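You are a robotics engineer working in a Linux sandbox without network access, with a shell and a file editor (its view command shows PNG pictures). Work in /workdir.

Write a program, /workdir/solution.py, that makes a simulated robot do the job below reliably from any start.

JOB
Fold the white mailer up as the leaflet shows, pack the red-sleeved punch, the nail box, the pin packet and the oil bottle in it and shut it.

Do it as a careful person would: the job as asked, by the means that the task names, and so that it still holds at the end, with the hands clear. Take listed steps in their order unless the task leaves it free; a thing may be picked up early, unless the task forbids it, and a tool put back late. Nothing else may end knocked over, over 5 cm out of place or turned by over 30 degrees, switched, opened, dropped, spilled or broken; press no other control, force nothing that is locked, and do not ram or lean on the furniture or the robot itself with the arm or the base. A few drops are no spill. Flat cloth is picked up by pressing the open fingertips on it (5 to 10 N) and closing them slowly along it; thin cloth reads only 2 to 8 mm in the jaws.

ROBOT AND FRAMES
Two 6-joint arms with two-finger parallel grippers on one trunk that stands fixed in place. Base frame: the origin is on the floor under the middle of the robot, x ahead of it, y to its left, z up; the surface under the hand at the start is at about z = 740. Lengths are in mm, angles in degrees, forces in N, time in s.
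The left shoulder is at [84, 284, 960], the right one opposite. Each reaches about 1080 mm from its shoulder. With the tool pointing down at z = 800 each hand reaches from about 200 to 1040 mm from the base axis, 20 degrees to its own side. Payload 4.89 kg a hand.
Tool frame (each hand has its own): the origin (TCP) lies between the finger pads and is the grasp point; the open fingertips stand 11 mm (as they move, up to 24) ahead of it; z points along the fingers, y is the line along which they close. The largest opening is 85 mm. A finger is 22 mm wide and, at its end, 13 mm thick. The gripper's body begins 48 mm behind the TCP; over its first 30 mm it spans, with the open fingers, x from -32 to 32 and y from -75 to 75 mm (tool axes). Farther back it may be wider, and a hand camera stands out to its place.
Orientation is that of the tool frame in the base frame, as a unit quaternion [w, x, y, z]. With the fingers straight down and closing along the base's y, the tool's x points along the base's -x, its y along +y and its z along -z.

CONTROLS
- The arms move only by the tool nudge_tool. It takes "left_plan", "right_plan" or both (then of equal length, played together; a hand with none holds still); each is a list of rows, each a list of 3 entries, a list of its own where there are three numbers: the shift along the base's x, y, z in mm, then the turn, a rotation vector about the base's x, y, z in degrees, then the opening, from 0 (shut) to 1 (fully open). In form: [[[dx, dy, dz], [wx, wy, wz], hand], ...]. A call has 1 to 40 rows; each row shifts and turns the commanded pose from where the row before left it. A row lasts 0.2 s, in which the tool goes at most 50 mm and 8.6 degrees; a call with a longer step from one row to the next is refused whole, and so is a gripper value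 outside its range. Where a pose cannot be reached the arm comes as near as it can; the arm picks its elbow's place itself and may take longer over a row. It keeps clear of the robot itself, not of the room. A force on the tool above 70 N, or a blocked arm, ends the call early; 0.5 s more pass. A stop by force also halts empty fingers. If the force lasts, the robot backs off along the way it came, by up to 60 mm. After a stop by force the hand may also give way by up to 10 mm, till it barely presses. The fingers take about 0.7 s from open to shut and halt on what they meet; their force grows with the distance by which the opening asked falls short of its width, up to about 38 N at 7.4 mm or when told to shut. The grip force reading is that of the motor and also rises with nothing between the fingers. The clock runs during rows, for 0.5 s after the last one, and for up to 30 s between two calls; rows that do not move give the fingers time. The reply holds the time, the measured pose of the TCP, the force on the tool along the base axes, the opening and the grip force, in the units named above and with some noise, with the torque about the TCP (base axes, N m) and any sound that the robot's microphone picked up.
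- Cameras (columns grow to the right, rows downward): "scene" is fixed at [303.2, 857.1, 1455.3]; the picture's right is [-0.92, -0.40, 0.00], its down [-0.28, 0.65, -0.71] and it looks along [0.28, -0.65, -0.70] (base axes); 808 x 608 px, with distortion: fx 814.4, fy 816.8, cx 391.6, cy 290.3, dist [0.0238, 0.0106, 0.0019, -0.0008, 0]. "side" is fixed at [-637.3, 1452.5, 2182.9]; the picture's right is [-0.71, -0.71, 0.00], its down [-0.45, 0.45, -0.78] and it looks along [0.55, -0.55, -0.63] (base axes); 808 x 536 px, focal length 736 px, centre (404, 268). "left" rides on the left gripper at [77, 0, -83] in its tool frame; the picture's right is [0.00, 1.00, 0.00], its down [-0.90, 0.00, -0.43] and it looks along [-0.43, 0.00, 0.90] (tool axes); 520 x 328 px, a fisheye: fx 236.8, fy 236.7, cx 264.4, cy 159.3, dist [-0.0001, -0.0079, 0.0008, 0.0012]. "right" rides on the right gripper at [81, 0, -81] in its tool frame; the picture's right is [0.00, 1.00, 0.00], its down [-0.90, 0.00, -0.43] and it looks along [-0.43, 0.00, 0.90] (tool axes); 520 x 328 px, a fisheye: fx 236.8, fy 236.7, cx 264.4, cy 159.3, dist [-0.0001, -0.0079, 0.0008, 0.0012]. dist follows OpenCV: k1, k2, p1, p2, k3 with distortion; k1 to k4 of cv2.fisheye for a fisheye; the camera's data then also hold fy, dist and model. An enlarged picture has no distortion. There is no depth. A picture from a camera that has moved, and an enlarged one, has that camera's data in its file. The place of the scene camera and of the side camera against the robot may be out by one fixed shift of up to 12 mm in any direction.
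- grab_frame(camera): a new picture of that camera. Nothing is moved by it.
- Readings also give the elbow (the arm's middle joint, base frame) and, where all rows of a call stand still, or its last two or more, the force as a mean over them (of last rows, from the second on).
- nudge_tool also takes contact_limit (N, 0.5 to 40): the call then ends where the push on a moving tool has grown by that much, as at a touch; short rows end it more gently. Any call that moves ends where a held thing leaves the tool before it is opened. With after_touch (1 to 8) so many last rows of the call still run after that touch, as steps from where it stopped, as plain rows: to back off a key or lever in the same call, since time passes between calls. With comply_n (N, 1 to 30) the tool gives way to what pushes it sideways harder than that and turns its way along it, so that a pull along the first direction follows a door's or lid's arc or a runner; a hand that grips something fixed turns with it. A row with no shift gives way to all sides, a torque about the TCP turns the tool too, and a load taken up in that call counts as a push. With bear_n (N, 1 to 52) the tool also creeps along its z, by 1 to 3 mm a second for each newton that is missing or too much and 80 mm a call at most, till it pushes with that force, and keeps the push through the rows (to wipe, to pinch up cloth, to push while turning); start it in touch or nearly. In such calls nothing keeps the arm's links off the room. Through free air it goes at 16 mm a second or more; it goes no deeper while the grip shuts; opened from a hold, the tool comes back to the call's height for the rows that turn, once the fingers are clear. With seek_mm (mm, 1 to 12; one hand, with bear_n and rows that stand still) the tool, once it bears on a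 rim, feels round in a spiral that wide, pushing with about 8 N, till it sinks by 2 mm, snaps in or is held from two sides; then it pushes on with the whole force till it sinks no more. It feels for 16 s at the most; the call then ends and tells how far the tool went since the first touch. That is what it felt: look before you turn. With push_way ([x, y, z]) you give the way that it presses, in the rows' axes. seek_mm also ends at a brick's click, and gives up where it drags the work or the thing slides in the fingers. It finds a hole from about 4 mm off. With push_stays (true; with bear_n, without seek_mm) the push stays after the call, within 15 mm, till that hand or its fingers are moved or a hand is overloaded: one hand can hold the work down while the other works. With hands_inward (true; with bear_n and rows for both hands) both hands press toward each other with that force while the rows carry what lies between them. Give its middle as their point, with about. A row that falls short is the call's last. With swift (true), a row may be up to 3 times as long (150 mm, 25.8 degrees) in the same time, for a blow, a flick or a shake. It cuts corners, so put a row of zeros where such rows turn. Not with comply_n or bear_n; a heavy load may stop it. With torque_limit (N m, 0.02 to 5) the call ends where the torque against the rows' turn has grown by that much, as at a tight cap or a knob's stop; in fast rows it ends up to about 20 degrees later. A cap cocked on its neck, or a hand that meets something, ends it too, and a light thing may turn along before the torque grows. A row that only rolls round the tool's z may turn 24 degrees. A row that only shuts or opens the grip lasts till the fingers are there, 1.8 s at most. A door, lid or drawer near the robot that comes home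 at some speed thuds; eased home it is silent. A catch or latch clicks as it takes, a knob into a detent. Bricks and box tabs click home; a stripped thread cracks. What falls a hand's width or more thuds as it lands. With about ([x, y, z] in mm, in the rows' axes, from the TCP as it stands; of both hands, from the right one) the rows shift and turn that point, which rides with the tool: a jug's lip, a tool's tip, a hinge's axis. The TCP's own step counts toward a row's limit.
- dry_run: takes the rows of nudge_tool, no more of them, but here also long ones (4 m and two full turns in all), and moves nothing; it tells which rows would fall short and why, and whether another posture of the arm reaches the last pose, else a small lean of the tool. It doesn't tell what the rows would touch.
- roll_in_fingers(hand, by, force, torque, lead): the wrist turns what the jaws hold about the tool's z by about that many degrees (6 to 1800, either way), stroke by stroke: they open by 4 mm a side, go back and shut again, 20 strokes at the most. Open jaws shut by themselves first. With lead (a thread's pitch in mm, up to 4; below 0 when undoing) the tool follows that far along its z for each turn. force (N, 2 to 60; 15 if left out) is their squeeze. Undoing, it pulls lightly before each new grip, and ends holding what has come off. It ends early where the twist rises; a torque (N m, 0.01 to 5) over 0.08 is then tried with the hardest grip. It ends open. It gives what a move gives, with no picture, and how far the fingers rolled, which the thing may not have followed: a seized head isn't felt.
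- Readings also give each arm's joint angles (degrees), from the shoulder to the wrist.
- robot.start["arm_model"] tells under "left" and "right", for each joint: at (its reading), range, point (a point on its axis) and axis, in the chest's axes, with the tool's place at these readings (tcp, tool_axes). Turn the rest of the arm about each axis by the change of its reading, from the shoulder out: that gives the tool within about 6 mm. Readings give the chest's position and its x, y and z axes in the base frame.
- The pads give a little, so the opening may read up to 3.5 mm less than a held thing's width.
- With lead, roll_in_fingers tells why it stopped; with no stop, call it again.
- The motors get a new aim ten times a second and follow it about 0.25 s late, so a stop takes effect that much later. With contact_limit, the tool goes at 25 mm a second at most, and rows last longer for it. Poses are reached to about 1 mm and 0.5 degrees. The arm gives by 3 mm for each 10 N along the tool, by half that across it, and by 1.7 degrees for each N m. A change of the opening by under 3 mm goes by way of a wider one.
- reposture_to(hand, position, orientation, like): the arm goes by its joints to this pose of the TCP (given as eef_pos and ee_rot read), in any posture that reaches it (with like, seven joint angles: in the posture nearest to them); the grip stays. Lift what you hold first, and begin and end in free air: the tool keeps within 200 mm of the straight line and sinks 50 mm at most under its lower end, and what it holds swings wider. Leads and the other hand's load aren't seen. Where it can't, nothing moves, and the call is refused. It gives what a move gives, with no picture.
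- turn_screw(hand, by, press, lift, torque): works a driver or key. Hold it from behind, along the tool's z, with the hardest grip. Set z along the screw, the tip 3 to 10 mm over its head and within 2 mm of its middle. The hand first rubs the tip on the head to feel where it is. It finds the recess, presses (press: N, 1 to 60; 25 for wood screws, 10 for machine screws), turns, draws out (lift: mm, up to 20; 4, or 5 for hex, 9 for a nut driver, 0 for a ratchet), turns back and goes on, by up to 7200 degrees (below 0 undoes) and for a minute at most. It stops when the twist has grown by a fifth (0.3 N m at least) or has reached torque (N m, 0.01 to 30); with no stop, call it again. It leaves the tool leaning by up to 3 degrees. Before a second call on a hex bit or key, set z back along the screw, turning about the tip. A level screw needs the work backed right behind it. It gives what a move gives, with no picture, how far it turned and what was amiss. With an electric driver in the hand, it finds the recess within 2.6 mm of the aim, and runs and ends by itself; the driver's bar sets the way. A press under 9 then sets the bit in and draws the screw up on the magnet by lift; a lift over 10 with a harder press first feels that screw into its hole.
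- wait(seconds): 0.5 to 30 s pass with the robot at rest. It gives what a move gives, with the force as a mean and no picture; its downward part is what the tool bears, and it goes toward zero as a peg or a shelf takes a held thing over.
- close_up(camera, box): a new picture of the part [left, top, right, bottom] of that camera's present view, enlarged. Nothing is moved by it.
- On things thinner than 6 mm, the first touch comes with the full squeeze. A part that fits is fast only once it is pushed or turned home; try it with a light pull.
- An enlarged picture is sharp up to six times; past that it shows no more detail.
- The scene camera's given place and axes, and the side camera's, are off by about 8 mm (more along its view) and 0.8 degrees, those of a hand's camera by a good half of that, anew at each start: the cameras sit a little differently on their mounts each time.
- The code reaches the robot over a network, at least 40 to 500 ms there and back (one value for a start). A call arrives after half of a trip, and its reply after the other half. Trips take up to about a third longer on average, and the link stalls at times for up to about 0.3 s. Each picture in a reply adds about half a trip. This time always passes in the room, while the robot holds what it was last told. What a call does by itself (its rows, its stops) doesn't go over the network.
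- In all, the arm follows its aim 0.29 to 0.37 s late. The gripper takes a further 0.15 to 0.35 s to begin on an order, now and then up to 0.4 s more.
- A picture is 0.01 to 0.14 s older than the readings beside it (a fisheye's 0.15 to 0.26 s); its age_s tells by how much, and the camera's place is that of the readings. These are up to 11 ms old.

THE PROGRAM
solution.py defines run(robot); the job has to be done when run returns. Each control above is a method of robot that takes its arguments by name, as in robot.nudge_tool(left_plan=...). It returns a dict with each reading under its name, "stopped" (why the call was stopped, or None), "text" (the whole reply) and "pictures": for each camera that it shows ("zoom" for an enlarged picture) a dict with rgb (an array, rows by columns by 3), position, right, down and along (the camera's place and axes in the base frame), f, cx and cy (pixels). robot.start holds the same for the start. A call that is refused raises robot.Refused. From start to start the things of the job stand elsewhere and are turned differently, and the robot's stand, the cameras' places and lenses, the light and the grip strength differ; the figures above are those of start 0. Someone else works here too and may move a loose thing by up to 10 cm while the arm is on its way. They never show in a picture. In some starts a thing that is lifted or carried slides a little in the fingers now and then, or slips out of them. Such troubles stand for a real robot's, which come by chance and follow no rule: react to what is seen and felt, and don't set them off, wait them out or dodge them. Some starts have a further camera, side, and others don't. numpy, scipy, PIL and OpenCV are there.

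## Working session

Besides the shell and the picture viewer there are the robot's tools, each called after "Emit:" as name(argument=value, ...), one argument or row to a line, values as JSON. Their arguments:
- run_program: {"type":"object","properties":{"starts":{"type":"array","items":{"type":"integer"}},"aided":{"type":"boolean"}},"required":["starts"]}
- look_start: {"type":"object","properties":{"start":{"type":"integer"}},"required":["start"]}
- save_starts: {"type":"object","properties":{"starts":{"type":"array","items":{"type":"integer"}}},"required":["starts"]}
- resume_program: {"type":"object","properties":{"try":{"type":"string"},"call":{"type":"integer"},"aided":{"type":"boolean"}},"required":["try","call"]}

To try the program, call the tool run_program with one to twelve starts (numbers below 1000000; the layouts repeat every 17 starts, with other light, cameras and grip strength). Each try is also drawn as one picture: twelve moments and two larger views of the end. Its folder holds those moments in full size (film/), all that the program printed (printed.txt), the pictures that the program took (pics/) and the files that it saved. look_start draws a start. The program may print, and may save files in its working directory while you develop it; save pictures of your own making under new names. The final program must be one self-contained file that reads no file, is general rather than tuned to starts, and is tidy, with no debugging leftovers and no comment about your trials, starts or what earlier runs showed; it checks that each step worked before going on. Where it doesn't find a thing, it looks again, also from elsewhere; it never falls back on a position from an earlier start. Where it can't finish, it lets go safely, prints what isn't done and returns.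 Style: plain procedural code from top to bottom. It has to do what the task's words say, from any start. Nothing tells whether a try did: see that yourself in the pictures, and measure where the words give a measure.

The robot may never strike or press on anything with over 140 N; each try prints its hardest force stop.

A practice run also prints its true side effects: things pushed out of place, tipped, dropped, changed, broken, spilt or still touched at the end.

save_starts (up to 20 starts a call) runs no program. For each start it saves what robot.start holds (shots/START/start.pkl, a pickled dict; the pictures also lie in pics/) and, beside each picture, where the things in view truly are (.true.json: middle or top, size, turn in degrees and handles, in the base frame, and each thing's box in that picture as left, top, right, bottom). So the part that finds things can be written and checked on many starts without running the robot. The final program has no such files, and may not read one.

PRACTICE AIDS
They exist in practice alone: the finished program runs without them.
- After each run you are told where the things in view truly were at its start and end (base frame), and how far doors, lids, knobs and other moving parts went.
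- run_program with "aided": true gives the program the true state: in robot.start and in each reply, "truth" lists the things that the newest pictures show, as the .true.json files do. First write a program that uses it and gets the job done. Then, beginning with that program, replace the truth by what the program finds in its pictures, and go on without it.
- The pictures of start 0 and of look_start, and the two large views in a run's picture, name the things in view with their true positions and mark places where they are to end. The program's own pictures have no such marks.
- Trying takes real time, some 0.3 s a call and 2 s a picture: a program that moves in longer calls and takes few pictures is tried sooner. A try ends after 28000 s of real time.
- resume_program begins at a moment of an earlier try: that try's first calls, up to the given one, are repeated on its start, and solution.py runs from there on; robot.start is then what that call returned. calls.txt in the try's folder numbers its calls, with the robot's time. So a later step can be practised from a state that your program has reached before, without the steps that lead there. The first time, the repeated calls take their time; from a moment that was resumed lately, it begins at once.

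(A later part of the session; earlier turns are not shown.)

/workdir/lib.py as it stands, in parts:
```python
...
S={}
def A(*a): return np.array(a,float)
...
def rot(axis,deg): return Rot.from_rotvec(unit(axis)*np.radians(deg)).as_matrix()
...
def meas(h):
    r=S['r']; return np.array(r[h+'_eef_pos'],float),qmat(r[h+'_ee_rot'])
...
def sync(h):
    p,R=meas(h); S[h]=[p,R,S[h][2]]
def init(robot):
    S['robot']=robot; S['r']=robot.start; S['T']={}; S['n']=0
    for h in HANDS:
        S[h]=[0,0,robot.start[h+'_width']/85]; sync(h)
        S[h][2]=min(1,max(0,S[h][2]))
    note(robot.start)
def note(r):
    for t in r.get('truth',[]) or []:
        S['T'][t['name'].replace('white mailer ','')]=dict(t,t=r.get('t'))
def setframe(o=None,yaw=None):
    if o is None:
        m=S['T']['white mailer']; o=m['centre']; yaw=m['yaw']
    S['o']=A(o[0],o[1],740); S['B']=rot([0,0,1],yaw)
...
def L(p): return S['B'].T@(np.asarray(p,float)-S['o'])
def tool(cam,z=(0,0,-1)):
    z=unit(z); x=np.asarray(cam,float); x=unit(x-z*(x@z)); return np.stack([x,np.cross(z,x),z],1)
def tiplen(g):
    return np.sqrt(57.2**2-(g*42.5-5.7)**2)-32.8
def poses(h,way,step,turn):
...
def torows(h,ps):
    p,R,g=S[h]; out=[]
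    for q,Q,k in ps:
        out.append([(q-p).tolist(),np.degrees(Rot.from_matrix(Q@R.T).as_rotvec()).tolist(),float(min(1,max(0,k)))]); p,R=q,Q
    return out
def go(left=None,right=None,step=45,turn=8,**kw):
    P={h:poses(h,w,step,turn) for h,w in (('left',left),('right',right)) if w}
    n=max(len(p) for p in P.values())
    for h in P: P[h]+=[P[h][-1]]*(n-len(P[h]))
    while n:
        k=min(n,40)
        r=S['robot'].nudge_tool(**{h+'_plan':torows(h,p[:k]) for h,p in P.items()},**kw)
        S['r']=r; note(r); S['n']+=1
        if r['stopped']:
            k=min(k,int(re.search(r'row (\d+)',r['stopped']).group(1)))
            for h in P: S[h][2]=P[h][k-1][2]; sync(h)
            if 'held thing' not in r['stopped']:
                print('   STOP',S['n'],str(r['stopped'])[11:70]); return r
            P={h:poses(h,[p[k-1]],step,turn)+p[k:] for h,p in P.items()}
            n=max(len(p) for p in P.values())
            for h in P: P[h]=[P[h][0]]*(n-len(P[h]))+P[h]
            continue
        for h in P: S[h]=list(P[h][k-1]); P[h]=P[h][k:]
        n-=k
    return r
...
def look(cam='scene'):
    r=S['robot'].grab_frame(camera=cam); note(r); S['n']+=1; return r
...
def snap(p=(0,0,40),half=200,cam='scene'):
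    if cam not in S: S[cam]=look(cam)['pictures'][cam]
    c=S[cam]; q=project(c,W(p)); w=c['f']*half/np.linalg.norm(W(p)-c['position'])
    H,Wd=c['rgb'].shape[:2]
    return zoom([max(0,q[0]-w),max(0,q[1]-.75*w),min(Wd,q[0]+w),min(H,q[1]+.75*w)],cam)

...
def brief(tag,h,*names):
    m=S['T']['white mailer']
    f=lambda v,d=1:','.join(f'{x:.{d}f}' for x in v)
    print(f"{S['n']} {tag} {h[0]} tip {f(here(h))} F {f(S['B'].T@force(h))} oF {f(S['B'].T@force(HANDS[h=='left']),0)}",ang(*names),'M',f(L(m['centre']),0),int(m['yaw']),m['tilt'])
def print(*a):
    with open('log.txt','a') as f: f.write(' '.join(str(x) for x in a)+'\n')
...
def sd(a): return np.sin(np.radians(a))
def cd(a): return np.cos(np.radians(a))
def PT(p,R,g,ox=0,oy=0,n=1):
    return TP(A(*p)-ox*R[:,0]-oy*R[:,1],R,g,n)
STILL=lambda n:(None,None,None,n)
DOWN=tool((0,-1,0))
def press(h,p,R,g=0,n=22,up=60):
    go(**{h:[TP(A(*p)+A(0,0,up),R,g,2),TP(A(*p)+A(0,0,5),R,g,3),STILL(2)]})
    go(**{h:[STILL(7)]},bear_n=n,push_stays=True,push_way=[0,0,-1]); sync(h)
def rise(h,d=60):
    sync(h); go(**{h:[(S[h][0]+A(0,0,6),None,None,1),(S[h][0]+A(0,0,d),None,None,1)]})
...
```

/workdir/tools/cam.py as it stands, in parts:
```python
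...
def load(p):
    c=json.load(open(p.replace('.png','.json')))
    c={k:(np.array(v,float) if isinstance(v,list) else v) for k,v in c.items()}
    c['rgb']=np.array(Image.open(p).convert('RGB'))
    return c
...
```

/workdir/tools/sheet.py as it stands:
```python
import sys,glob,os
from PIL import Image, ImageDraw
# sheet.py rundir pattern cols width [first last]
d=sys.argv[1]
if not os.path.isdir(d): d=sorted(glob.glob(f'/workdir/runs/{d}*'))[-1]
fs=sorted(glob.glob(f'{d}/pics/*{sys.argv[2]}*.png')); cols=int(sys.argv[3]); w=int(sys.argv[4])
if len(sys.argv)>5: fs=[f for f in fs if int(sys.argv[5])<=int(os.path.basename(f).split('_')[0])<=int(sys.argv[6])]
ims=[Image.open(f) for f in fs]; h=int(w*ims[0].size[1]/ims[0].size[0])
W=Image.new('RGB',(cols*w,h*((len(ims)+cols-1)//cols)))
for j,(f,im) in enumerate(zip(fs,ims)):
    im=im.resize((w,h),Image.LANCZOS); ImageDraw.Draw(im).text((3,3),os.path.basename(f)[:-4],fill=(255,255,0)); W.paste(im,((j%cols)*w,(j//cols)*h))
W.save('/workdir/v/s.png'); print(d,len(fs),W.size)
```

View /workdir/v/leaf.png

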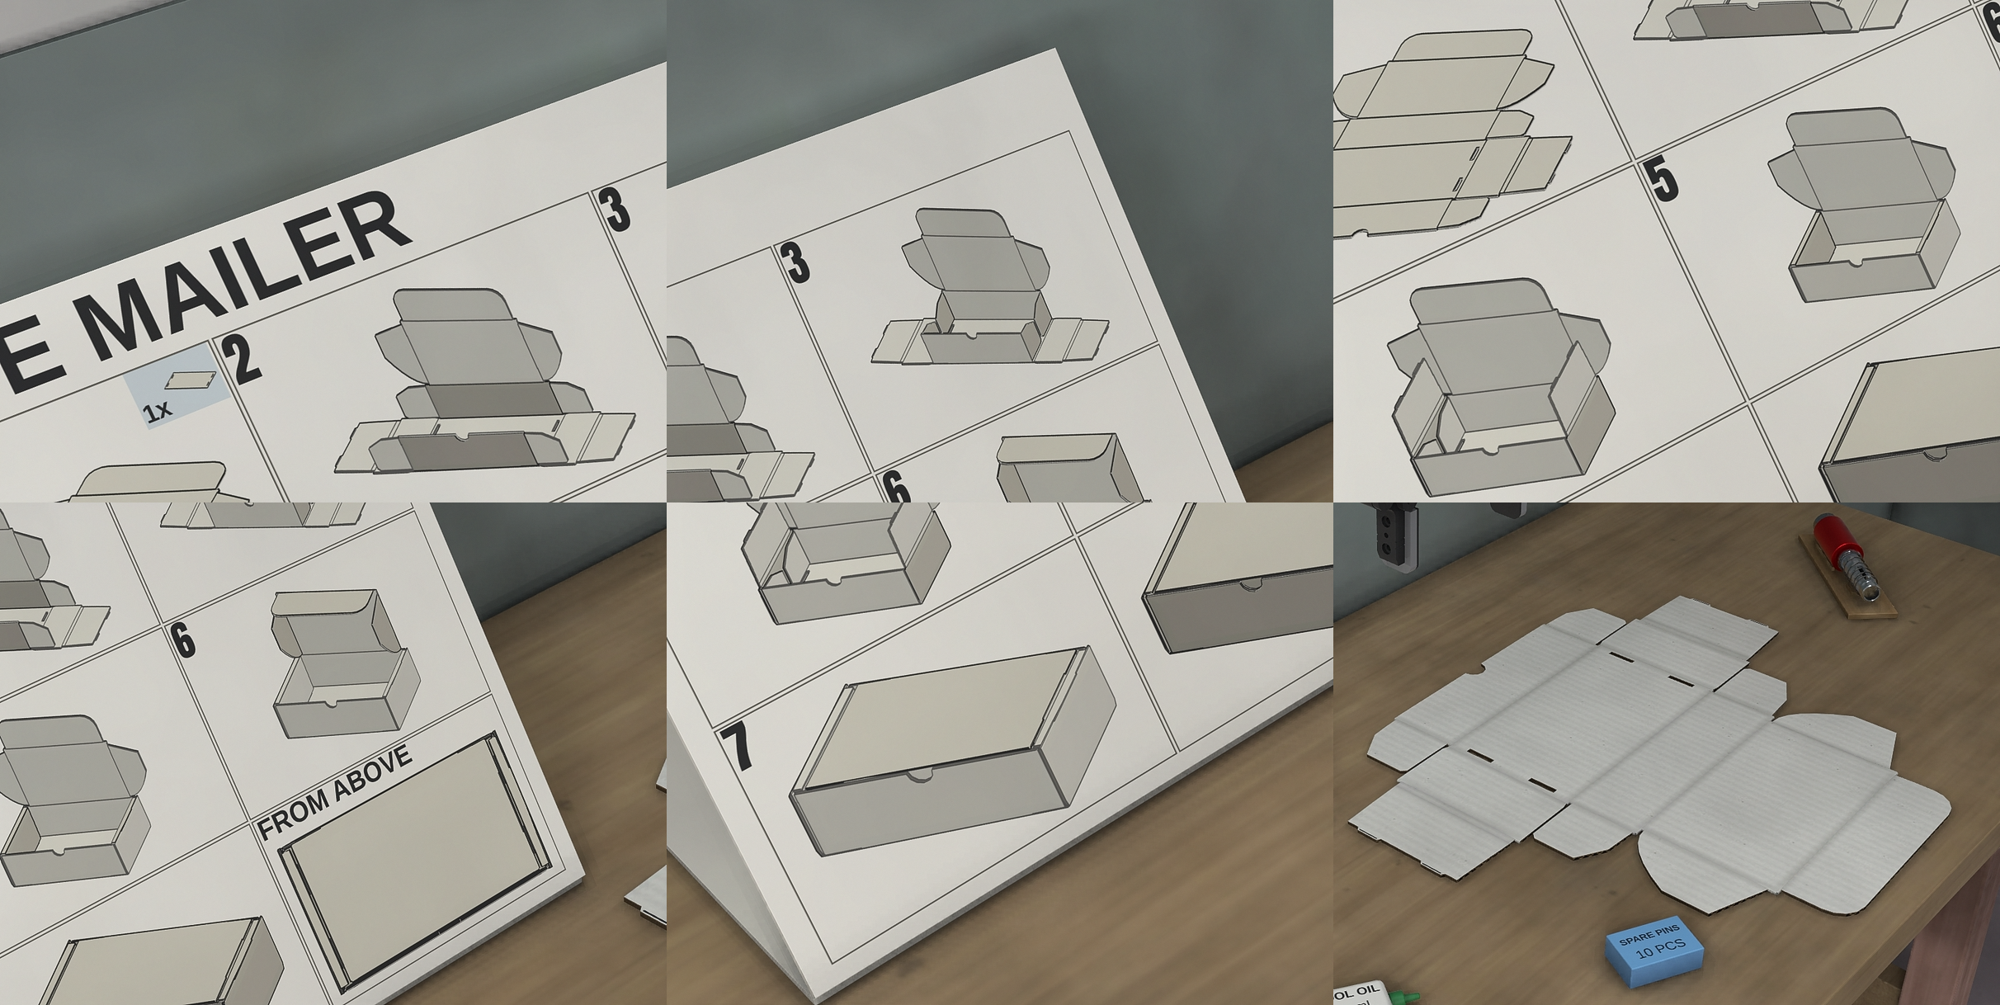

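```bash
cd /workdir && cat v/layouts.txt | cut -c1-260; python3 -c "
import pickle
s=pickle.load(open('shots/4/start.pkl','rb'))
import pprint
pprint.pprint(s['arm_model'],width=200,compact=True)
print(s.keys())
"
```

```text
0 L [689.7, 396.4, 1002.4] R [608.6, -108.8, 995.4] chest [-0.9, -0.5, 960.5] [ 303.2  857.1 1455.3]
     white mailer [538.0, 71.0, 741.0] [216.0, 118.0, 3.0] -113.0
     white mailer inside [542.0, 69.0, 743.0] [172.0, 91.0] -113.0
     red-sleeved punch [611.0, -285.0, 762.0] [150.0, 32.0, 32.0] 160.0
     punch rest [610.0, -286.0, 745.0] [170.0, 48.0, 10.0] 160.0
     nail box [792.0, 189.0, 751.0] [70.0, 42.0, 22.0] 33.0
     pin packet [483.0, 318.0, 749.0] [55.0, 36.0, 18.0] -45.0
     oil bottle [539.0, 434.0, 749.0] [72.0, 32.0, 18.0] -44.0
     leaflet [796.0, 475.0, 873.0] [420.0, 193.0, 265.0] -84.0
     others []
1 L [594.7, 387.1, 1079.8] R [547.2, -124.1, 1035.8] chest [-0.2, 1.0, 959.4] [  66.1  823.7 1440.8]
     white mailer [602.0, 94.0, 746.0] [216.0, 118.0, 3.0] -121.0
     white mailer inside [606.0, 92.0, 748.0] [172.0, 91.0] -121.0
     red-sleeved punch [618.0, -274.0, 762.0] [150.0, 32.0, 32.0] -29.0
     punch rest [619.0, -273.0, 745.0] [170.0, 48.0, 10.0] -29.0
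     nail box [431.0, 204.0, 751.0] [70.0, 42.0, 22.0] 145.0
     pin packet [575.0, 490.0, 749.0] [55.0, 36.0, 18.0] -137.0
     oil bottle [489.0, 351.0, 749.0] [72.0, 32.0, 18.0] 92.0
     leaflet [780.0, 513.0, 873.0] [420.0, 193.0, 265.0] -92.0
     others []
2 L [567.6, 302.7, 1032.2] R [668.6, -233.0, 1039.5] chest [-0.1, 0.3, 959.4] [ 276.6 -423.  1686.1]
     white mailer [568.0, -81.0, 741.0] [216.0, 118.0, 3.0] -38.0
     white mailer inside [571.0, -78.0, 743.0] [172.0, 91.0] -38.0
     red-sleeved punch [537.0, -304.0, 762.0] [150.0, 32.0, 32.0] -52.0
     punch rest [538.0, -304.0, 745.0] [170.0, 48.0, 10.0] -52.0
     nail box [597.0, 319.0, 751.0] [70.0, 42.0, 22.0] 25.0
     pin packet [578.0, 204.0, 749.0] [55.0, 36.0, 18.0] -97.0
     oil bottle [486.0, 246.0, 749.0] [72.0, 32.0, 18.0] -30.0
     leaflet [817.0, 471.0, 873.0] [420.0, 193.0, 265.0] -88.0
     others []
3 L [650.3, 371.1, 991.6] R [569.4, -233.3, 1020.4] chest [-0.8, 0.1, 959.6] [  76.3  695.3 1435.6]
     white mailer [609.0, -106.0, 741.0] [216.0, 118.0, 3.0] 57.0
     white mailer inside [606.0, -104.0, 743.0] [172.0, 91.0] 57.0
     red-sleeved punch [500.0, -408.0, 762.0] [150.0, 32.0, 32.0] 121.0
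     punch rest [499.0, -409.0, 745.0] [170.0, 48.0, 10.0] 121.0
     nail box [612.0, 369.0, 751.0] [70.0, 42.0, 22.0] -141.0
     pin packet [507.0, 263.0, 749.0] [55.0, 36.0, 18.0] -53.0
     oil bottle [622.0, 265.0, 749.0] [72.0, 32.0, 18.0] -92.0
     leaflet [855.0, 369.0, 873.0] [420.0, 193.0, 265.0] -82.0
     others []
4 L [537.6, 265.3, 1011.0] R [516.5, -220.4, 1027.7] chest [-0.1, 0.9, 960.0] [ 797.   614.9 1668. ]
     white mailer [575.0, -139.0, 741.0] [216.0, 118.0, 3.0] -86.0
     white mailer inside [579.0, -139.0, 743.0] [172.0, 91.0] -86.0
     red-sleeved punch [576.0, -459.0, 762.0] [150.0, 32.0, 32.0] -48.0
     nail box [560.0, 330.0, 751.0] [70.0, 42.0, 22.0] -100.0
     pin packet [723.0, 122.0, 749.0] [55.0, 36.0, 18.0] 125.0
     oil bottle [718.0, 273.0, 749.0] [72.0, 32.0, 18.0] 101.0
     others []
5 L [635.5, 397.3, 1012.1] R [529.6, -181.8, 1062.2] chest [-0.5, 0.2, 959.9] [ 194.2  803.2 1492.6]
     white mailer [765.0, -58.0, 741.0] [216.0, 118.0, 3.0] 18.0
     white mailer inside [764.0, -54.0, 743.0] [172.0, 91.0] 18.0
     red-sleeved punch [647.0, -373.0, 762.0] [150.0, 32.0, 32.0] -21.0
     punch rest [648.0, -372.0, 745.0] [170.0, 48.0, 10.0] -21.0
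     nail box [509.0, 237.0, 751.0] [70.0, 42.0, 22.0] 95.0
     pin packet [745.0, 347.0, 749.0] [55.0, 36.0, 18.0] -129.0
     oil bottle [661.0, 384.0, 749.0] [72.0, 32.0, 18.0] 90.0
     leaflet [929.0, 444.0, 873.0] [420.0, 193.0, 265.0] -86.0
     others []
6 L [636.3, 460.0, 1005.1] R [620.9, -208.1, 992.2] chest [0.2, -1.1, 959.9] [ -43.7 1526.  1804.2]
     white mailer [721.0, 20.0, 741.0] [216.0, 118.0, 3.0] 53.0
     white mailer inside [718.0, 23.0, 743.0] [172.0, 91.0] 53.0
     red-sleeved punch [632.0, -284.0, 762.0] [150.0, 32.0, 32.0] -137.0
     punch rest [633.0, -285.0, 745.0] [170.0, 48.0, 10.0] -137.0
     nail box [631.0, 357.0, 751.0] [70.0, 42.0, 22.0] -156.0
     pin packet [772.0, 376.0, 749.0] [55.0, 36.0, 18.0] 119.0
     oil bottle [528.0, 281.0, 749.0] [72.0, 32.0, 18.0] -168.0
     leaflet [939.0, 500.0, 873.0] [420.0, 193.0, 265.0] -90.0
     others []
7 L [668.8, 247.8, 1060.3] R [647.4, -332.5, 989.4] chest [0.7, 0.0, 958.6] [ 243.2  741.8 1452. ]
     white mailer [715.0, -142.0, 749.0] [216.0, 118.0, 3.0] -27.0
     white mailer inside [717.0, -138.0, 750.0] [172.0, 91.0] -27.0
     red-sleeved punch [681.0, -409.0, 762.0] [150.0, 32.0, 32.0] -45.0
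     punch rest [682.0, -408.0, 745.0] [170.0, 48.0, 10.0] -45.0
     nail box [522.0, 158.0, 751.0] [70.0, 42.0, 22.0] 0.0
     pin packet [633.0, 157.0, 749.0] [55.0, 36.0, 18.0] -138.0
     oil bottle [448.0, 82.0, 749.0] [72.0, 32.0, 18.0] 87.0
     leaflet [858.0, 354.0, 873.0] [420.0, 193.0, 265.0] -87.0
     others []
8 L [550.9, 264.2, 976.4] R [652.4, -281.7, 1059.4] chest [-0.8, -0.1, 959.6] [ 165.  -615.1 1391.5]
     white mailer [770.0, -105.0, 742.0] [216.0, 118.0, 3.0] -43.0
     white mailer inside [773.0, -102.0, 743.0] [172.0, 91.0] -43.0
     red-sleeved punch [691.0, -367.0, 762.0] [150.0, 32.0, 32.0] -76.0
     punch rest [692.0, -367.0, 745.0] [170.0, 48.0, 10.0] -76.0
     nail box [575.0, 330.0, 751.0] [70.0, 42.0, 22.0] 53.0
     pin packet [575.0, 185.0, 749.0] [55.0, 36.0, 18.0] 125.0
     oil bottle [680.0, 142.0, 749.0] [72.0, 32.0, 18.0] -89.0
     others []
9 L [663.0, 284.6, 1062.5] R [646.6, -232.5, 990.2] chest [0.3, 0.9, 960.1] [ 177.1  839.1 1415.7]
     white mailer [771.0, -9.0, 741.0] [216.0, 118.0, 3.0] 92.0
     white mailer inside [767.0, -9.0, 743.0] [172.0, 91.0] 92.0
     red-sleeved punch [738.0, -389.0, 762.0] [150.0, 32.0, 32.0] 136.0
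     punch rest [737.0, -390.0, 745.0] [170.0, 48.0, 10.0] 136.0
     nail box [563.0, 348.0, 751.0] [70.0, 42.0, 22.0] 82.0
     pin packet [558.0, 196.0, 749.0] [55.0, 36.0, 18.0] -115.0
     oil bottle [663.0, 365.0, 749.0] [72.0, 32.0, 18.0] -120.0
     others []
10 L [550.4, 371.8, 1060.4] R [691.8, -243.7, 1006.0] chest [-0.5, -0.7, 959.3] [  83.1  683.5 1425.4]
     white mailer [650.0, -16.0, 743.0] [216.0, 118.0, 3.0] -44.0
     white mailer inside [653.0, -13.0, 745.0] [172.0, 91.0] -44.0
     red-sleeved punch [500.0, -309.0, 762.0] [150.0, 32.0, 32.0] 8.0
     punch rest [500.0, -308.0, 745.0] [170.0, 48.0, 10.0] 8.0
     nail box [463.0, 291.0, 751.0] [70.0, 42.0, 22.0] 98.0
     pin packet [528.0, 397.0, 749.0] [55.0, 36.0, 18.0] -179.0
     oil bottle [644.0, 333.0, 749.0] [72.0, 32.0, 18.0] -32.0
     leaflet [844.0, 379.0, 873.0] [420.0, 193.0, 265.0] -91.0
     others []
11 L [644.5, 389.8, 973.3] R [521.7, -202.9, 1078.4] chest [-0.3, 0.2, 960.0] [   5.9  676.7 1490.6]
     white mailer [475.0, -44.0, 741.0] [216.0, 118.0, 3.0] -97.0
     white mailer inside [479.0, -44.0, 743.0] [172.0, 91.0] -97.0
     red-sleeved punch [605.0, -391.0, 762.0] [150.0, 32.0, 32.0] -13.0
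     nail box [427.0, 222.0, 751.0] [70.0, 42.0, 22.0] -10.0
     pin packet [646.0, 170.0, 749.0] [55.0, 36.0, 18.0] -161.0
     oil bottle [475.0, 308.0, 749.0] [72.0, 32.0, 18.0] 102.0
     leaflet [830.0, 364.0, 873.0] [420.0, 193.0, 265.0] -89.0
     others ['blacked spacer tube']
12 L [663.3, 272.0, 1076.4] R [511.7, -231.0, 1078.6] chest [0.4, 0.5, 960.0] [ 852.6 -531.6 1672.4]
     white mailer [706.0, -139.0, 741.0] [216.0, 118.0, 3.0] 145.0
     white mailer inside [704.0, -142.0, 743.0] [172.0, 91.0] 145.0
     red-sleeved punch [604.0, -452.0, 762.0] [150.0, 32.0, 32.0] -14.0
     nail box [468.0, 220.0, 751.0] [70.0, 42.0, 22.0] 148.0
     pin packet [640.0, 320.0, 749.0] [55.0, 36.0, 18.0] -161.0
     oil bottle [572.0, 220.0, 749.0] [72.0, 32.0, 18.0] -25.0
     leaflet [883.0, 281.0, 873.0] [420.0, 193.0, 265.0] -90.0
     others []
13 L [682.7, 422.6, 1039.6] R [546.1, -124.3, 983.4] chest [0.4, -0.4, 960.5] [ 893.3 -566.6 1524.2]
     white mailer [678.0, -26.0, 741.0] [216.0, 118.0, 3.0] -70.0
     white mailer inside [682.0, -25.0, 743.0] [172.0, 91.0] -70.0
     red-sleeved punch [560.0, -279.0, 762.0] [150.0, 32.0, 32.0] -135.0
     punch rest [560.0, -279.0, 745.0] [170.0, 48.0, 10.0] -135.0
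     nail box [677.0, 343.0, 751.0] [70.0, 42.0, 22.0] 31.0
     pin packet [753.0, 247.0, 749.0] [55.0, 36.0, 18.0] 126.0
     oil bottle [860.0, 235.0, 749.0] [72.0, 32.0, 18.0] 138.0
     leaflet [934.0, 509.0, 873.0] [420.0, 193.0, 265.0] -91.0
     others []
14 L [618.5, 519.7, 1037.2] R [558.1, -60.6, 1071.8] chest [-0.1, 0.0, 960.4] [-159.2 1381.4 1959.3]
     white mailer [602.0, 27.0, 741.0] [216.0, 118.0, 3.0] -40.0
     white mailer inside [604.0, 31.0, 743.0] [172.0, 91.0] -40.0
     red-sleeved punch [613.0, -372.0, 762.0] [150.0, 32.0, 32.0] -65.0
     nail box [410.0, 448.0, 751.0] [70.0, 42.0, 22.0] -79.0
     pin packet [527.0, 266.0, 749.0] [55.0, 36.0, 18.0] 161.0
     oil bottle [535.0, 406.0, 749.0] [72.0, 32.0, 18.0] 92.0
     leaflet [773.0, 508.0, 873.0] [420.0, 193.0, 265.0] -95.0
     others ['blacked spacer tube']
15 L [712.4, 241.4, 985.2] R [543.6, -301.3, 992.2] chest [0.6, -0.9, 960.2] [ 283.5  752.7 1498.4]
     white mailer [673.0, -43.0, 743.0] [216.0, 118.0, 3.0] -116.0
     white mailer inside [676.0, -45.0, 745.0] [172.0, 91.0] -116.0
     red-sleeved punch [755.0, -332.0, 762.0] [150.0, 32.0, 32.0] 172.0
     nail box [452.0, 122.0, 751.0] [70.0, 42.0, 22.0] -111.0
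     pin packet [527.0, 29.0, 749.0] [55.0, 36.0, 18.0] 101.0
     oil bottle [641.0, 225.0, 749.0] [72.0, 32.0, 18.0] 2.0
     leaflet [861.0, 334.0, 873.0] [420.0, 193.0, 265.0] -89.0
     others []
16 L [605.7, 289.6, 1037.8] R [621.3, -243.5, 985.8] chest [0.9, 0.1, 959.7] [  59.6  936.2 1800.7]
     white mailer [506.0, -86.0, 741.0] [216.0, 118.0, 3.0] -67.0
     white mailer inside [509.0, -84.0, 743.0] [172.0, 91.0] -67.0
     red-sleeved punch [573.0, -408.0, 762.0] [150.0, 32.0, 32.0] -114.0
     punch rest [574.0, -408.0, 745.0] [170.0, 48.0, 10.0] -114.0
     nail box [398.0, 194.0, 751.0] [70.0, 42.0, 22.0] -166.0
     pin packet [508.0, 255.0, 749.0] [55.0, 36.0, 18.0] 179.0
     oil bottle [634.0, 204.0, 749.0] [72.0, 32.0, 18.0] -35.0
     leaflet [839.0, 350.0, 873.0] [420.0, 193.0, 265.0] -90.0
     others []Traceback (most recent call last):
  File "<string>", line 5, in <module>
    pprint.pprint(s['arm_model'],width=200,compact=True)
                  ~^^^^^^^^^^^^^
KeyError: 'arm_model'
```

```bash
cd /workdir && cat > e/e6.py <<'E'
import pickle
def dry(tag,left=None,right=None):
    P={h:poses(h,w,60,15) for h,w in (('left',left),('right',right)) if w}
    n=max(len(p) for p in P.values())
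    for h in P: P[h]+=[P[h][-1]]*(n-len(P[h]))
    r=S['robot'].dry_run(**{h+'_plan':torows(h,p) for h,p in P.items()})
    print(tag,r['text'][:600].replace('\n',' | '))
def run(robot):
    init(robot); setframe()
    print(robot.start.keys())
    pickle.dump({k:v for k,v in robot.start.items() if k!='pictures'},open('st.pkl','wb'))
    print(robot.start['text'][:3000])
    u=30
    press('right',(u,0,3),DOWN); setframe(); brief('held','right')
    F=lambda v,z,n=1: PT((u,v,z),DOWN,0,11,0,n)
    dry('a',left=[F(305,200),F(305,8)])
    r=go(left=[F(305,200),F(305,8),STILL(2)]); print(r['text'])
    look('scene')
E
./mk e/e6.py
```

```text
(no output)
```

Emit:
resume_program(
  try="015_start4",
  call=20,
  aided=true,
)

```text
start 4: the program ran to its end; ended at 43 s after 5 calls; force stops 0; side effects: set box is still touched; picture: runs/017_start4/film.png
truly, at the start (base frame, mm): white mailer middle [575.0, -139.0, 741.0], turned -86.0 degrees; red-sleeved punch middle [576.0, -459.0, 762.0], turned -48.0 degrees; white mailer inside top [579.0, -139.0, 743.0], turned -86.0 degrees; nail box middle [560.0, 330.0, 751.0], turned -100.0 degrees; pin packet middle [723.0, 122.0, 749.0], turned 125.0 degrees; oil bottle middle [718.0, 273.0, 749.0], turned 101.0 degrees; white mailer right front ear middle [497.0, -277.0, 741.0], turned to -0.0 degrees (shut 90.0, open 0.0); white mailer front wall middle [486.0, -146.0, 741.0], turned to 0.0 degrees (shut 90.0, open 0.0); white mailer right outer wall middle [586.0, -278.0, 741.0], turned to -0.0 degrees (shut 90.0, open 0.0); white mailer right wall top middle [589.0, -312.0, 741.0], turned to 0.0 degrees (shut 90.0, open 0.0); white mailer right inner wall middle [591.0, -345.0,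 741.0], turned to 0.0 degrees (shut 90.0, open 0.0); white mailer right back ear middle [673.0, -263.0, 741.0], turned to 0.0 degrees (shut 90.0, open 0.0); white mailer left inner wall middle [559.0, 66.0, 741.0], turned to 0.0 degrees (shut 90.0, open 0.0); white mailer back wall middle [665.0, -132.0, 741.0], turned to -0.0 degrees (shut 90.0, open 0.0); white mailer left front ear middle [477.0, -16.0, 741.0], turned to -0.0 degrees (shut 90.0, open 0.0); white mailer left wall top middle [562.0, 33.0, 741.0], turned to 0.0 degrees (shut 90.0, open 0.0)
truly, at the end (base frame, mm): white mailer middle [486.0, -78.0, 741.0], turned -87.0 degrees; red-sleeved punch middle [576.0, -459.0, 762.0], turned -48.0 degrees; white mailer inside top [490.0, -78.0, 743.0], turned -87.0 degrees; nail box middle [560.0, 330.0, 751.0], turned -100.0 degrees; pin packet middle [723.0, 122.0, 749.0], turned 125.0 degrees; oil bottle middle [718.0, 273.0, 749.0], turned 101.0 degrees; white mailer front wall middle [397.0, -82.0, 742.0], turned to 0.2 degrees (shut 90.0, open 0.0); white mailer back wall middle [576.0, -73.0, 741.0], turned to 0.0 degrees (shut 90.0, open 0.0); white mailer right outer wall middle [493.0, -217.0, 741.0], turned to 0.0 degrees (shut 90.0, open 0.0); white mailer right front ear middle [405.0, -213.0, 742.0], turned to 0.0 degrees (shut 90.0, open 0.0); white mailer right back ear middle [581.0, -204.0, 742.0], turned to 0.3 degrees (shut 90.0, open 0.0); white mailer right wall top middle [495.0, -250.0, 742.0], turned to -0.0 degrees (shut 90.0, open 0.0); white mailer left outer wall middle [479.0, 61.0, 742.0], turned to 0.1 degrees (shut 90.0, open 0.0); white mailer right inner wall middle [497.0, -284.0, 742.0], turned to -0.0 degrees (shut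 90.0, open 0.0); white mailer lid middle [664.0, -69.0, 742.0], turned to -0.0 degrees (shut 90.0, open 0.0); white mailer left front ear middle [392.0, 49.0, 742.0], turned to 0.0 degrees (shut 90.0, open 0.0)
truly, parts that move: white mailer right front ear turns from 90 (shut) to 0 (open) degrees: -0 at the start, -0 to -0 on the way, -0 at the end; white mailer front wall turns from 90 (shut) to 0 (open) degrees: 0 at the start, 0 to 0 on the way, 0 at the end; white mailer right outer wall turns from 90 (shut) to 0 (open) degrees: -0 at the start, -0 to -0 on the way, -0 at the end; white mailer right wall top turns from 90 (shut) to 0 (open) degrees: 0 at the start, 0 to 0 on the way, 0 at the end; white mailer right inner wall turns from 90 (shut) to 0 (open) degrees: 0 at the start, 0 to 0 on the way, 0 at the end; white mailer right back ear turns from 90 (shut) to 0 (open) degrees: 0 at the start, 0 to 0 on the way, 0 at the end; white mailer left inner wall turns from 90 (shut) to 0 (open) degrees: 0 at the start, 0 to 0 on the way, 0 at the end; white mailer back wall turns from 90 (shut) to 0 (open) degrees: -0 at the start, -0 to -0 on the way, -0 at the end
```

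```bash
cd /workdir && ./lg "" 700; ls runs/017*/ runs/017*/pics
```

```text
/workdir/runs/017_start4 07:23
dict_keys(['stopped', 'text', 't', 'left_eef_pos', 'left_ee_rot', 'left_contact_force', 'left_ft_torque', 'left_width', 'left_grasp_force', 'left_joint angles', 'left_elbow', 'right_eef_pos', 'right_ee_rot', 'right_contact_force', 'right_ft_torque', 'right_width', 'right_grasp_force', 'right_joint angles', 'right_elbow', "right joints allow a turn about the tool's z of", 'chest position', 'chest axes', 'stops so far', 'truth', 'pictures', 'arm_model'])
t: 35.5
left_eef_pos: [537.7, 265.2, 1011.0]
left_ee_rot: [0.0, 0.0, 1.0, 0.0]
left_contact_force: [0.1, 0.4, -0.6]
left_ft_torque: [-0.02, -0.04, -0.01]
left_width: 85.1
left_grasp_force: 0.0
left_joint angles: [2.5, 2.0, 0.0, 107.7, 109.8, 90.0, 2.5]
left_elbow: [72.6, 412.2, 1385.9]
right_eef_pos: [514.3, -78.5, 800.0]
right_ee_rot: [-0.008, -0.028, 1.0, -0.001]
right_contact_force: [0.5, 0.2, 0.1]
right_ft_torque: [-0.01, -0.02, -0.01]
right_width: 0.0
right_grasp_force: 26.1
right_joint angles: [23.2, 27.6, 0.0, 111.0, 137.7, 89.8, 20.1]
right_elbow: [240.8, -334.9, 1335.8]
right joints allow a turn about the tool's z of: [150.0, -190.0]
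chest position: [-0.1, 0.9, 960.0]
chest axes: [[1.0, 0.0, -0.0001], [0.0, 1.0, 0.0], [0.0001, 0.0, 1.0]]
stops so far: 1, the hardest at 70 N
2 held r tip 28.6,0.5,2.2 F 2.9,-5.1,21.8 oF 0,-0,-0  M 0,0,1 -87 0
a left hand would fall short: row 8 (row 8: joint 3 at its end (1 is at the shoulder); short by 14.0 mm and 0.0 degrees; another posture of the arm reaches the last pose)
t: 42.8
left_eef_pos: [794.3, -82.4, 965.4]
left_ee_rot: [0.003, -0.025, 1.0, -0.001]
left_contact_force: [-0.6, -0.1, 0.6]
left_ft_torque: [-0.04, -0.01, 0.0]
left_width: 0.0
left_grasp_force: 25.4
left_joint angles: [25.7, 71.5, 0.0, 2.0, 73.7, 90.1, 28.6]
left_elbow: [418.7, 238.6, 1096.0]
left hand out of reach, approached as far as the arm can: row 10 (row 10: joint 3 at its end (1 is at the shoulder); short by 12.0 mm and 0.0 degrees)
right_eef_pos: [487.9, -106.4, 766.4]
right_ee_rot: [0.002, -0.024, 1.0, -0.002]
right_contact_force: [-4.9, -0.1, 20.8]
right_still pressing with: 22
right_ft_torque: [0.05, 0.15, -0.05]
right_width: 0.0
right_grasp_force: 22.3
right_joint angles: [21.7, 27.8, 0.0, 119.0, 146.9, 90.3, 19.0]
right_elbow: [241.3, -340.5, 1334.6]
left joints allow a turn about the tool's z of: [200.0, -140.0]
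chest position: [-0.5, 0.9, 960.0]
chest axes: [[1.0, -0.0001, 0.0004], [0.0001, 1.0, -0.0001], [-0.0004, 0.0001, 1.0]]
stops so far: 1, the hardest at 70 N
runs/017_start4/:
calls.txt
film
film.png
log.txt
pics
printed.txt
solution.py
st.pkl

runs/017_start4/pics:
033_scene.json
033_scene.png
```

```bash
cd /workdir && cp runs/017_start4/st.pkl tools/st.pkl && python3 -c "
import pickle,pprint
s=pickle.load(open('tools/st.pkl','rb'))
pprint.pprint(s['arm_model'],width=200,compact=True)
"
```

```text
{'left': {'at': [2.54, 2.04, 0.0, 107.72, 109.76, 90.0, 2.54],
          'axis': [[0.0, 0.0, -1.0], [0.0443, 0.999, 0.0], [0.0, 0.0, 0.0], [0.0443, 0.999, 0.0], [-0.0443, -0.999, 0.0], [0.999, -0.0443, -0.0001], [0.0001, 0.0001, 1.0]],
          'point': [[60.0, 420.0, 0.0], [53.9, 282.1, 0.0], [53.9, 282.1, 0.0], [74.8, 412.3, 424.7], [443.4, 396.0, 292.2], [437.7, 269.1, 292.2], [537.6, 264.7, 192.2]],
          'range': [[-170.0, 170.0], [-95.0, 112.0], [0.0, 0.0], [2.0, 164.0], [-66.0, 273.0], [-170.0, 170.0], [-175.0, 175.0]],
          'slides': [False, False, False, False, False, False, False],
          'tcp': [537.6, 264.6, 50.1],
          'tool_axes': [[-1.0, 0.0, 0.0001], [0.0, 1.0, -0.0001], [-0.0001, -0.0001, -1.0]]},
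 'right': {'at': [8.01, 0.51, 0.0, 106.52, 107.03, 90.0, 8.01],
           'axis': [[0.0, 0.0, 1.0], [-0.1393, 0.9903, 0.0], [0.0, 0.0, 0.0], [-0.1393, 0.9903, 0.0], [0.1393, -0.9903, 0.0], [-0.9903, -0.1393, -0.0001], [0.0001, 0.0, -1.0]],
           'point': [[60.0, -420.0, 0.0], [40.8, -283.3, 0.0], [40.8, -283.3, 0.0], [62.8, -412.5, 425.0], [434.0, -360.3, 310.2], [416.3, -234.6, 310.2], [515.3, -220.6, 210.2]],
           'range': [[-170.0, 170.0], [-95.0, 112.0], [0.0, 0.0], [2.0, 164.0], [-66.0, 273.0], [-170.0, 170.0], [-175.0, 175.0]],
           'slides': [False, False, False, False, False, False, False],
           'tcp': [515.3, -220.6, 68.2],
           'tool_axes': [[-1.0, 0.0, -0.0001], [0.0, 1.0, 0.0], [0.0001, 0.0, -1.0]]}}
```

View /workdir/start0/pics/000_side.png

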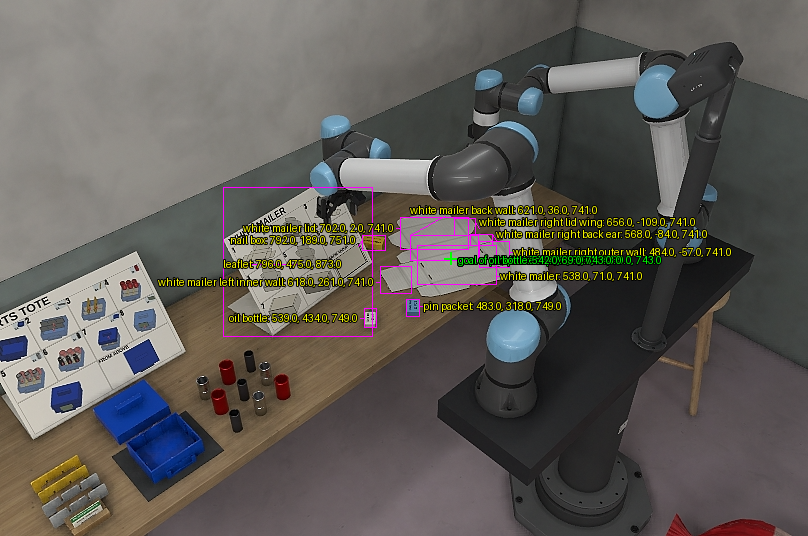

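```bash
cd /workdir
python3 - <<'E'
s=open('lib.py').read()
s=s.replace("""        S['r']=r; note(r); S['n']+=1
        if r['stopped']:""","""        S['r']=r; note(r); S['n']+=1
        for l in r['text'].split('\\n'):
            if not re.match(r"(t:|(left|right)(_| joints allow)|chest|stops so far|stopped|$)",l): print('   TXT',S['n'],l[:220])
        if r['stopped']:""")
s+='''
def dry(tag,left=None,right=None):
    P={h:poses(h,w,60,15) for h,w in (('left',left),('right',right)) if w}
    n=max(len(p) for p in P.values())
    for h in P: P[h]+=[P[h][-1]]*(n-len(P[h]))
    r=S['robot'].dry_run(**{h+'_plan':torows(h,p) for h,p in P.items()})
    print(tag,r['text'][:400].replace('\\n',' | '))
'''
open('lib.py','w').write(s)
E
cat > e/e7.py <<'E'
def run(robot):
    init(robot); setframe(); h='right'
    t=25; g=53/85
    R=tool((1,0,0),(sd(t),0,-cd(t)))
    print(R)
    ox=-11
    F=lambda u,z,n=1,v=0: PT((u,v,z),R,g,ox,0,n)
    for u in (90,101):
        go(right=[F(u,60),F(u,7,2),STILL(2)])
        go(right=[STILL(8)],bear_n=6,push_stays=True,push_way=[0,0,-1]); sync(h)
        p,Q=meas(h); print(u,np.round(L(p+Q[:,2]*tiplen(g)+ox*Q[:,0]),1),S['r']['right_width']); brief('p',h)
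        if u==90: rise(h,20)
    snap((101,0,10),80); look('right')
    kw=dict(bear_n=6,push_stays=True,push_way=[0,0,-1])
    for d in ((-30,0,0),(0,30,0),(30,0,0)):
        go(right=[(S[h][0]+S['B']@A(*d),None,None,5),STILL(1)],**kw); sync(h); brief('m',h)
    for a in (20,20,-40):
        c=A(*S['T']['white mailer']['centre']); Q=rot((0,0,1),a)
        p0,R0=S[h][:2]
        go(right=[(c+rot((0,0,1),a*i/8)@(p0-c),rot((0,0,1),a*i/8)@R0,None) for i in range(1,9)]+[STILL(1)],**kw); sync(h); brief('r',h)
    snap((101,30,10),80)
    rise(h,80)
E
./mk e/e7.py
```

```text
(no output)
```

Emit:
run_program(
  starts=[13],
  aided=true,
)

```text
start 13: the program ran to its end; ended at 30 s after 16 calls; force stops 0; side effects: none; picture: runs/018_start13/film.png
truly, at the start (base frame, mm): white mailer middle [678.0, -26.0, 741.0], turned -70.0 degrees; red-sleeved punch middle [560.0, -279.0, 762.0], turned -135.0 degrees; white mailer inside top [682.0, -25.0, 743.0], turned -70.0 degrees; nail box middle [677.0, 343.0, 751.0], turned 31.0 degrees; pin packet middle [753.0, 247.0, 749.0], turned 126.0 degrees; oil bottle middle [860.0, 235.0, 749.0], turned 138.0 degrees; white mailer front wall middle [594.0, -57.0, 741.0], turned to 0.0 degrees (shut 90.0, open 0.0); white mailer right front ear middle [640.0, -179.0, 741.0], turned to -0.0 degrees (shut 90.0, open 0.0); punch rest middle [560.0, -279.0, 745.0], turned -135.0 degrees; white mailer right outer wall middle [726.0, -156.0, 741.0], turned to -0.0 degrees (shut 90.0, open 0.0); white mailer left front ear middle [550.0, 67.0, 741.0], turned to -0.0 degrees (shut 90.0, open 0.0); white mailer right wall top middle [738.0, -188.0, 741.0], turned to 0.0 degrees (shut 90.0, open 0.0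); white mailer right inner wall middle [749.0, -220.0, 741.0], turned to 0.0 degrees (shut 90.0, open 0.0); leaflet middle [934.0, 509.0, 873.0], turned -91.0 degrees; white mailer left outer wall middle [630.0, 105.0, 741.0], turned to -0.0 degrees (shut 90.0, open 0.0); white mailer back wall middle [762.0, 5.0, 741.0], turned to -0.0 degrees (shut 90.0, open 0.0)
truly, at the end (base frame, mm): white mailer middle [694.0, -10.0, 741.0], turned -66.0 degrees; red-sleeved punch middle [560.0, -279.0, 762.0], turned -135.0 degrees; white mailer inside top [698.0, -8.0, 743.0], turned -66.0 degrees; nail box middle [677.0, 343.0, 751.0], turned 31.0 degrees; pin packet middle [753.0, 247.0, 749.0], turned 126.0 degrees; oil bottle middle [855.0, 249.0, 749.0], turned 134.0 degrees; white mailer right outer wall middle [750.0, -137.0, 742.0], turned to 0.0 degrees (shut 90.0, open 0.0); white mailer right wall top middle [764.0, -168.0, 742.0], turned to -0.0 degrees (shut 90.0, open 0.0); white mailer right front ear middle [667.0, -165.0, 742.0], turned to 0.0 degrees (shut 90.0, open 0.0); white mailer right back ear middle [828.0, -94.0, 742.0], turned to 0.0 degrees (shut 90.0, open 0.0); white mailer right inner wall middle [778.0, -198.0, 742.0], turned to -0.0 degrees (shut 90.0, open 0.0); white mailer front wall middle [613.0, -46.0, 742.0], turned to 0.0 degrees (shut 90.0, open 0.0); white mailer back wall middle [776.0, 27.0, 741.0], turned to 0.0 degrees (shut 90.0, open 0.0); white mailer right lid wing middle [906.0, -47.0, 742.0], turned to 0.0 degrees (shut 90.0, open 0.0); white mailer lid middle [857.0, 62.0, 742.0], turned to 0.0 degrees (shut 90.0, open 0.0); white mailer left outer wall middle [638.0, 117.0, 742.0], turned to 0.0 degrees (shut 90.0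, open 0.0)
truly, parts that move: white mailer front wall turns from 90 (shut) to 0 (open) degrees: 0 at the start, 0 to 0 on the way, 0 at the end; white mailer right front ear turns from 90 (shut) to 0 (open) degrees: -0 at the start, -0 to -0 on the way, 0 at the end; white mailer right outer wall turns from 90 (shut) to 0 (open) degrees: -0 at the start, -0 to -0 on the way, 0 at the end; white mailer left front ear turns from 90 (shut) to 0 (open) degrees: -0 at the start, -0 to -0 on the way, -0 at the end; white mailer right wall top turns from 90 (shut) to 0 (open) degrees: 0 at the start, 0 to 0 on the way, -0 at the end; white mailer right inner wall turns from 90 (shut) to 0 (open) degrees: 0 at the start, 0 to 0 on the way, 0 at the end; white mailer left outer wall turns from 90 (shut) to 0 (open) degrees: -0 at the start, -0 to -0 on the way, -0 at the end; white mailer back wall turns from 90 (shut) to 0 (open) degrees: -0 at the start, -0 to -0 on the way, 0 at the end
```

```bash
cd /workdir && ./lg; python3 tools/sheet.py 018 '*' 3 640
```

```text
/workdir/runs/018_start13 07:27
[[ 0.90630779  0.          0.42261826]
 [ 0.         -1.          0.        ]
 [ 0.42261826  0.         -0.90630779]]
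90 [89.4  2.   2.8] 54.1
2 p r tip 99.3,2.1,7.5 F 0.3,-2.0,6.1 oF 0,-0,1  M 0,0,1 -70 0
101 [102.1  -0.9   1.6] 53.2
5 p r tip 112.0,-0.8,6.3 F 0.7,-1.9,4.2 oF -0,-0,-0  M 0,0,1 -70 0
9 m r tip 82.0,-3.4,4.5 F 3.1,-0.8,6.2 oF 0,1,0  M -28,-1,1 -70 0
10 m r tip 81.7,27.0,5.6 F 0.6,-2.5,5.5 oF 1,-1,0  M -30,16,1 -69 0
11 m r tip 110.0,28.2,7.0 F -2.7,0.1,5.5 oF -0,0,-0  M -6,17,1 -68 0
12 r r tip 100.0,66.5,7.0 F 1.9,-1.8,6.4 oF -0,-1,0  M -7,23,1 -62 0
13 r r tip 79.3,100.8,6.9 F 1.5,-1.9,6.2 oF -0,-0,-0  M -9,32,1 -57 0
14 r r tip 102.3,29.2,6.9 F 1.1,1.3,6.0 oF 0,0,1  M -10,21,1 -66 0
/workdir/runs/018_start13 8 (1920, 1209)
```

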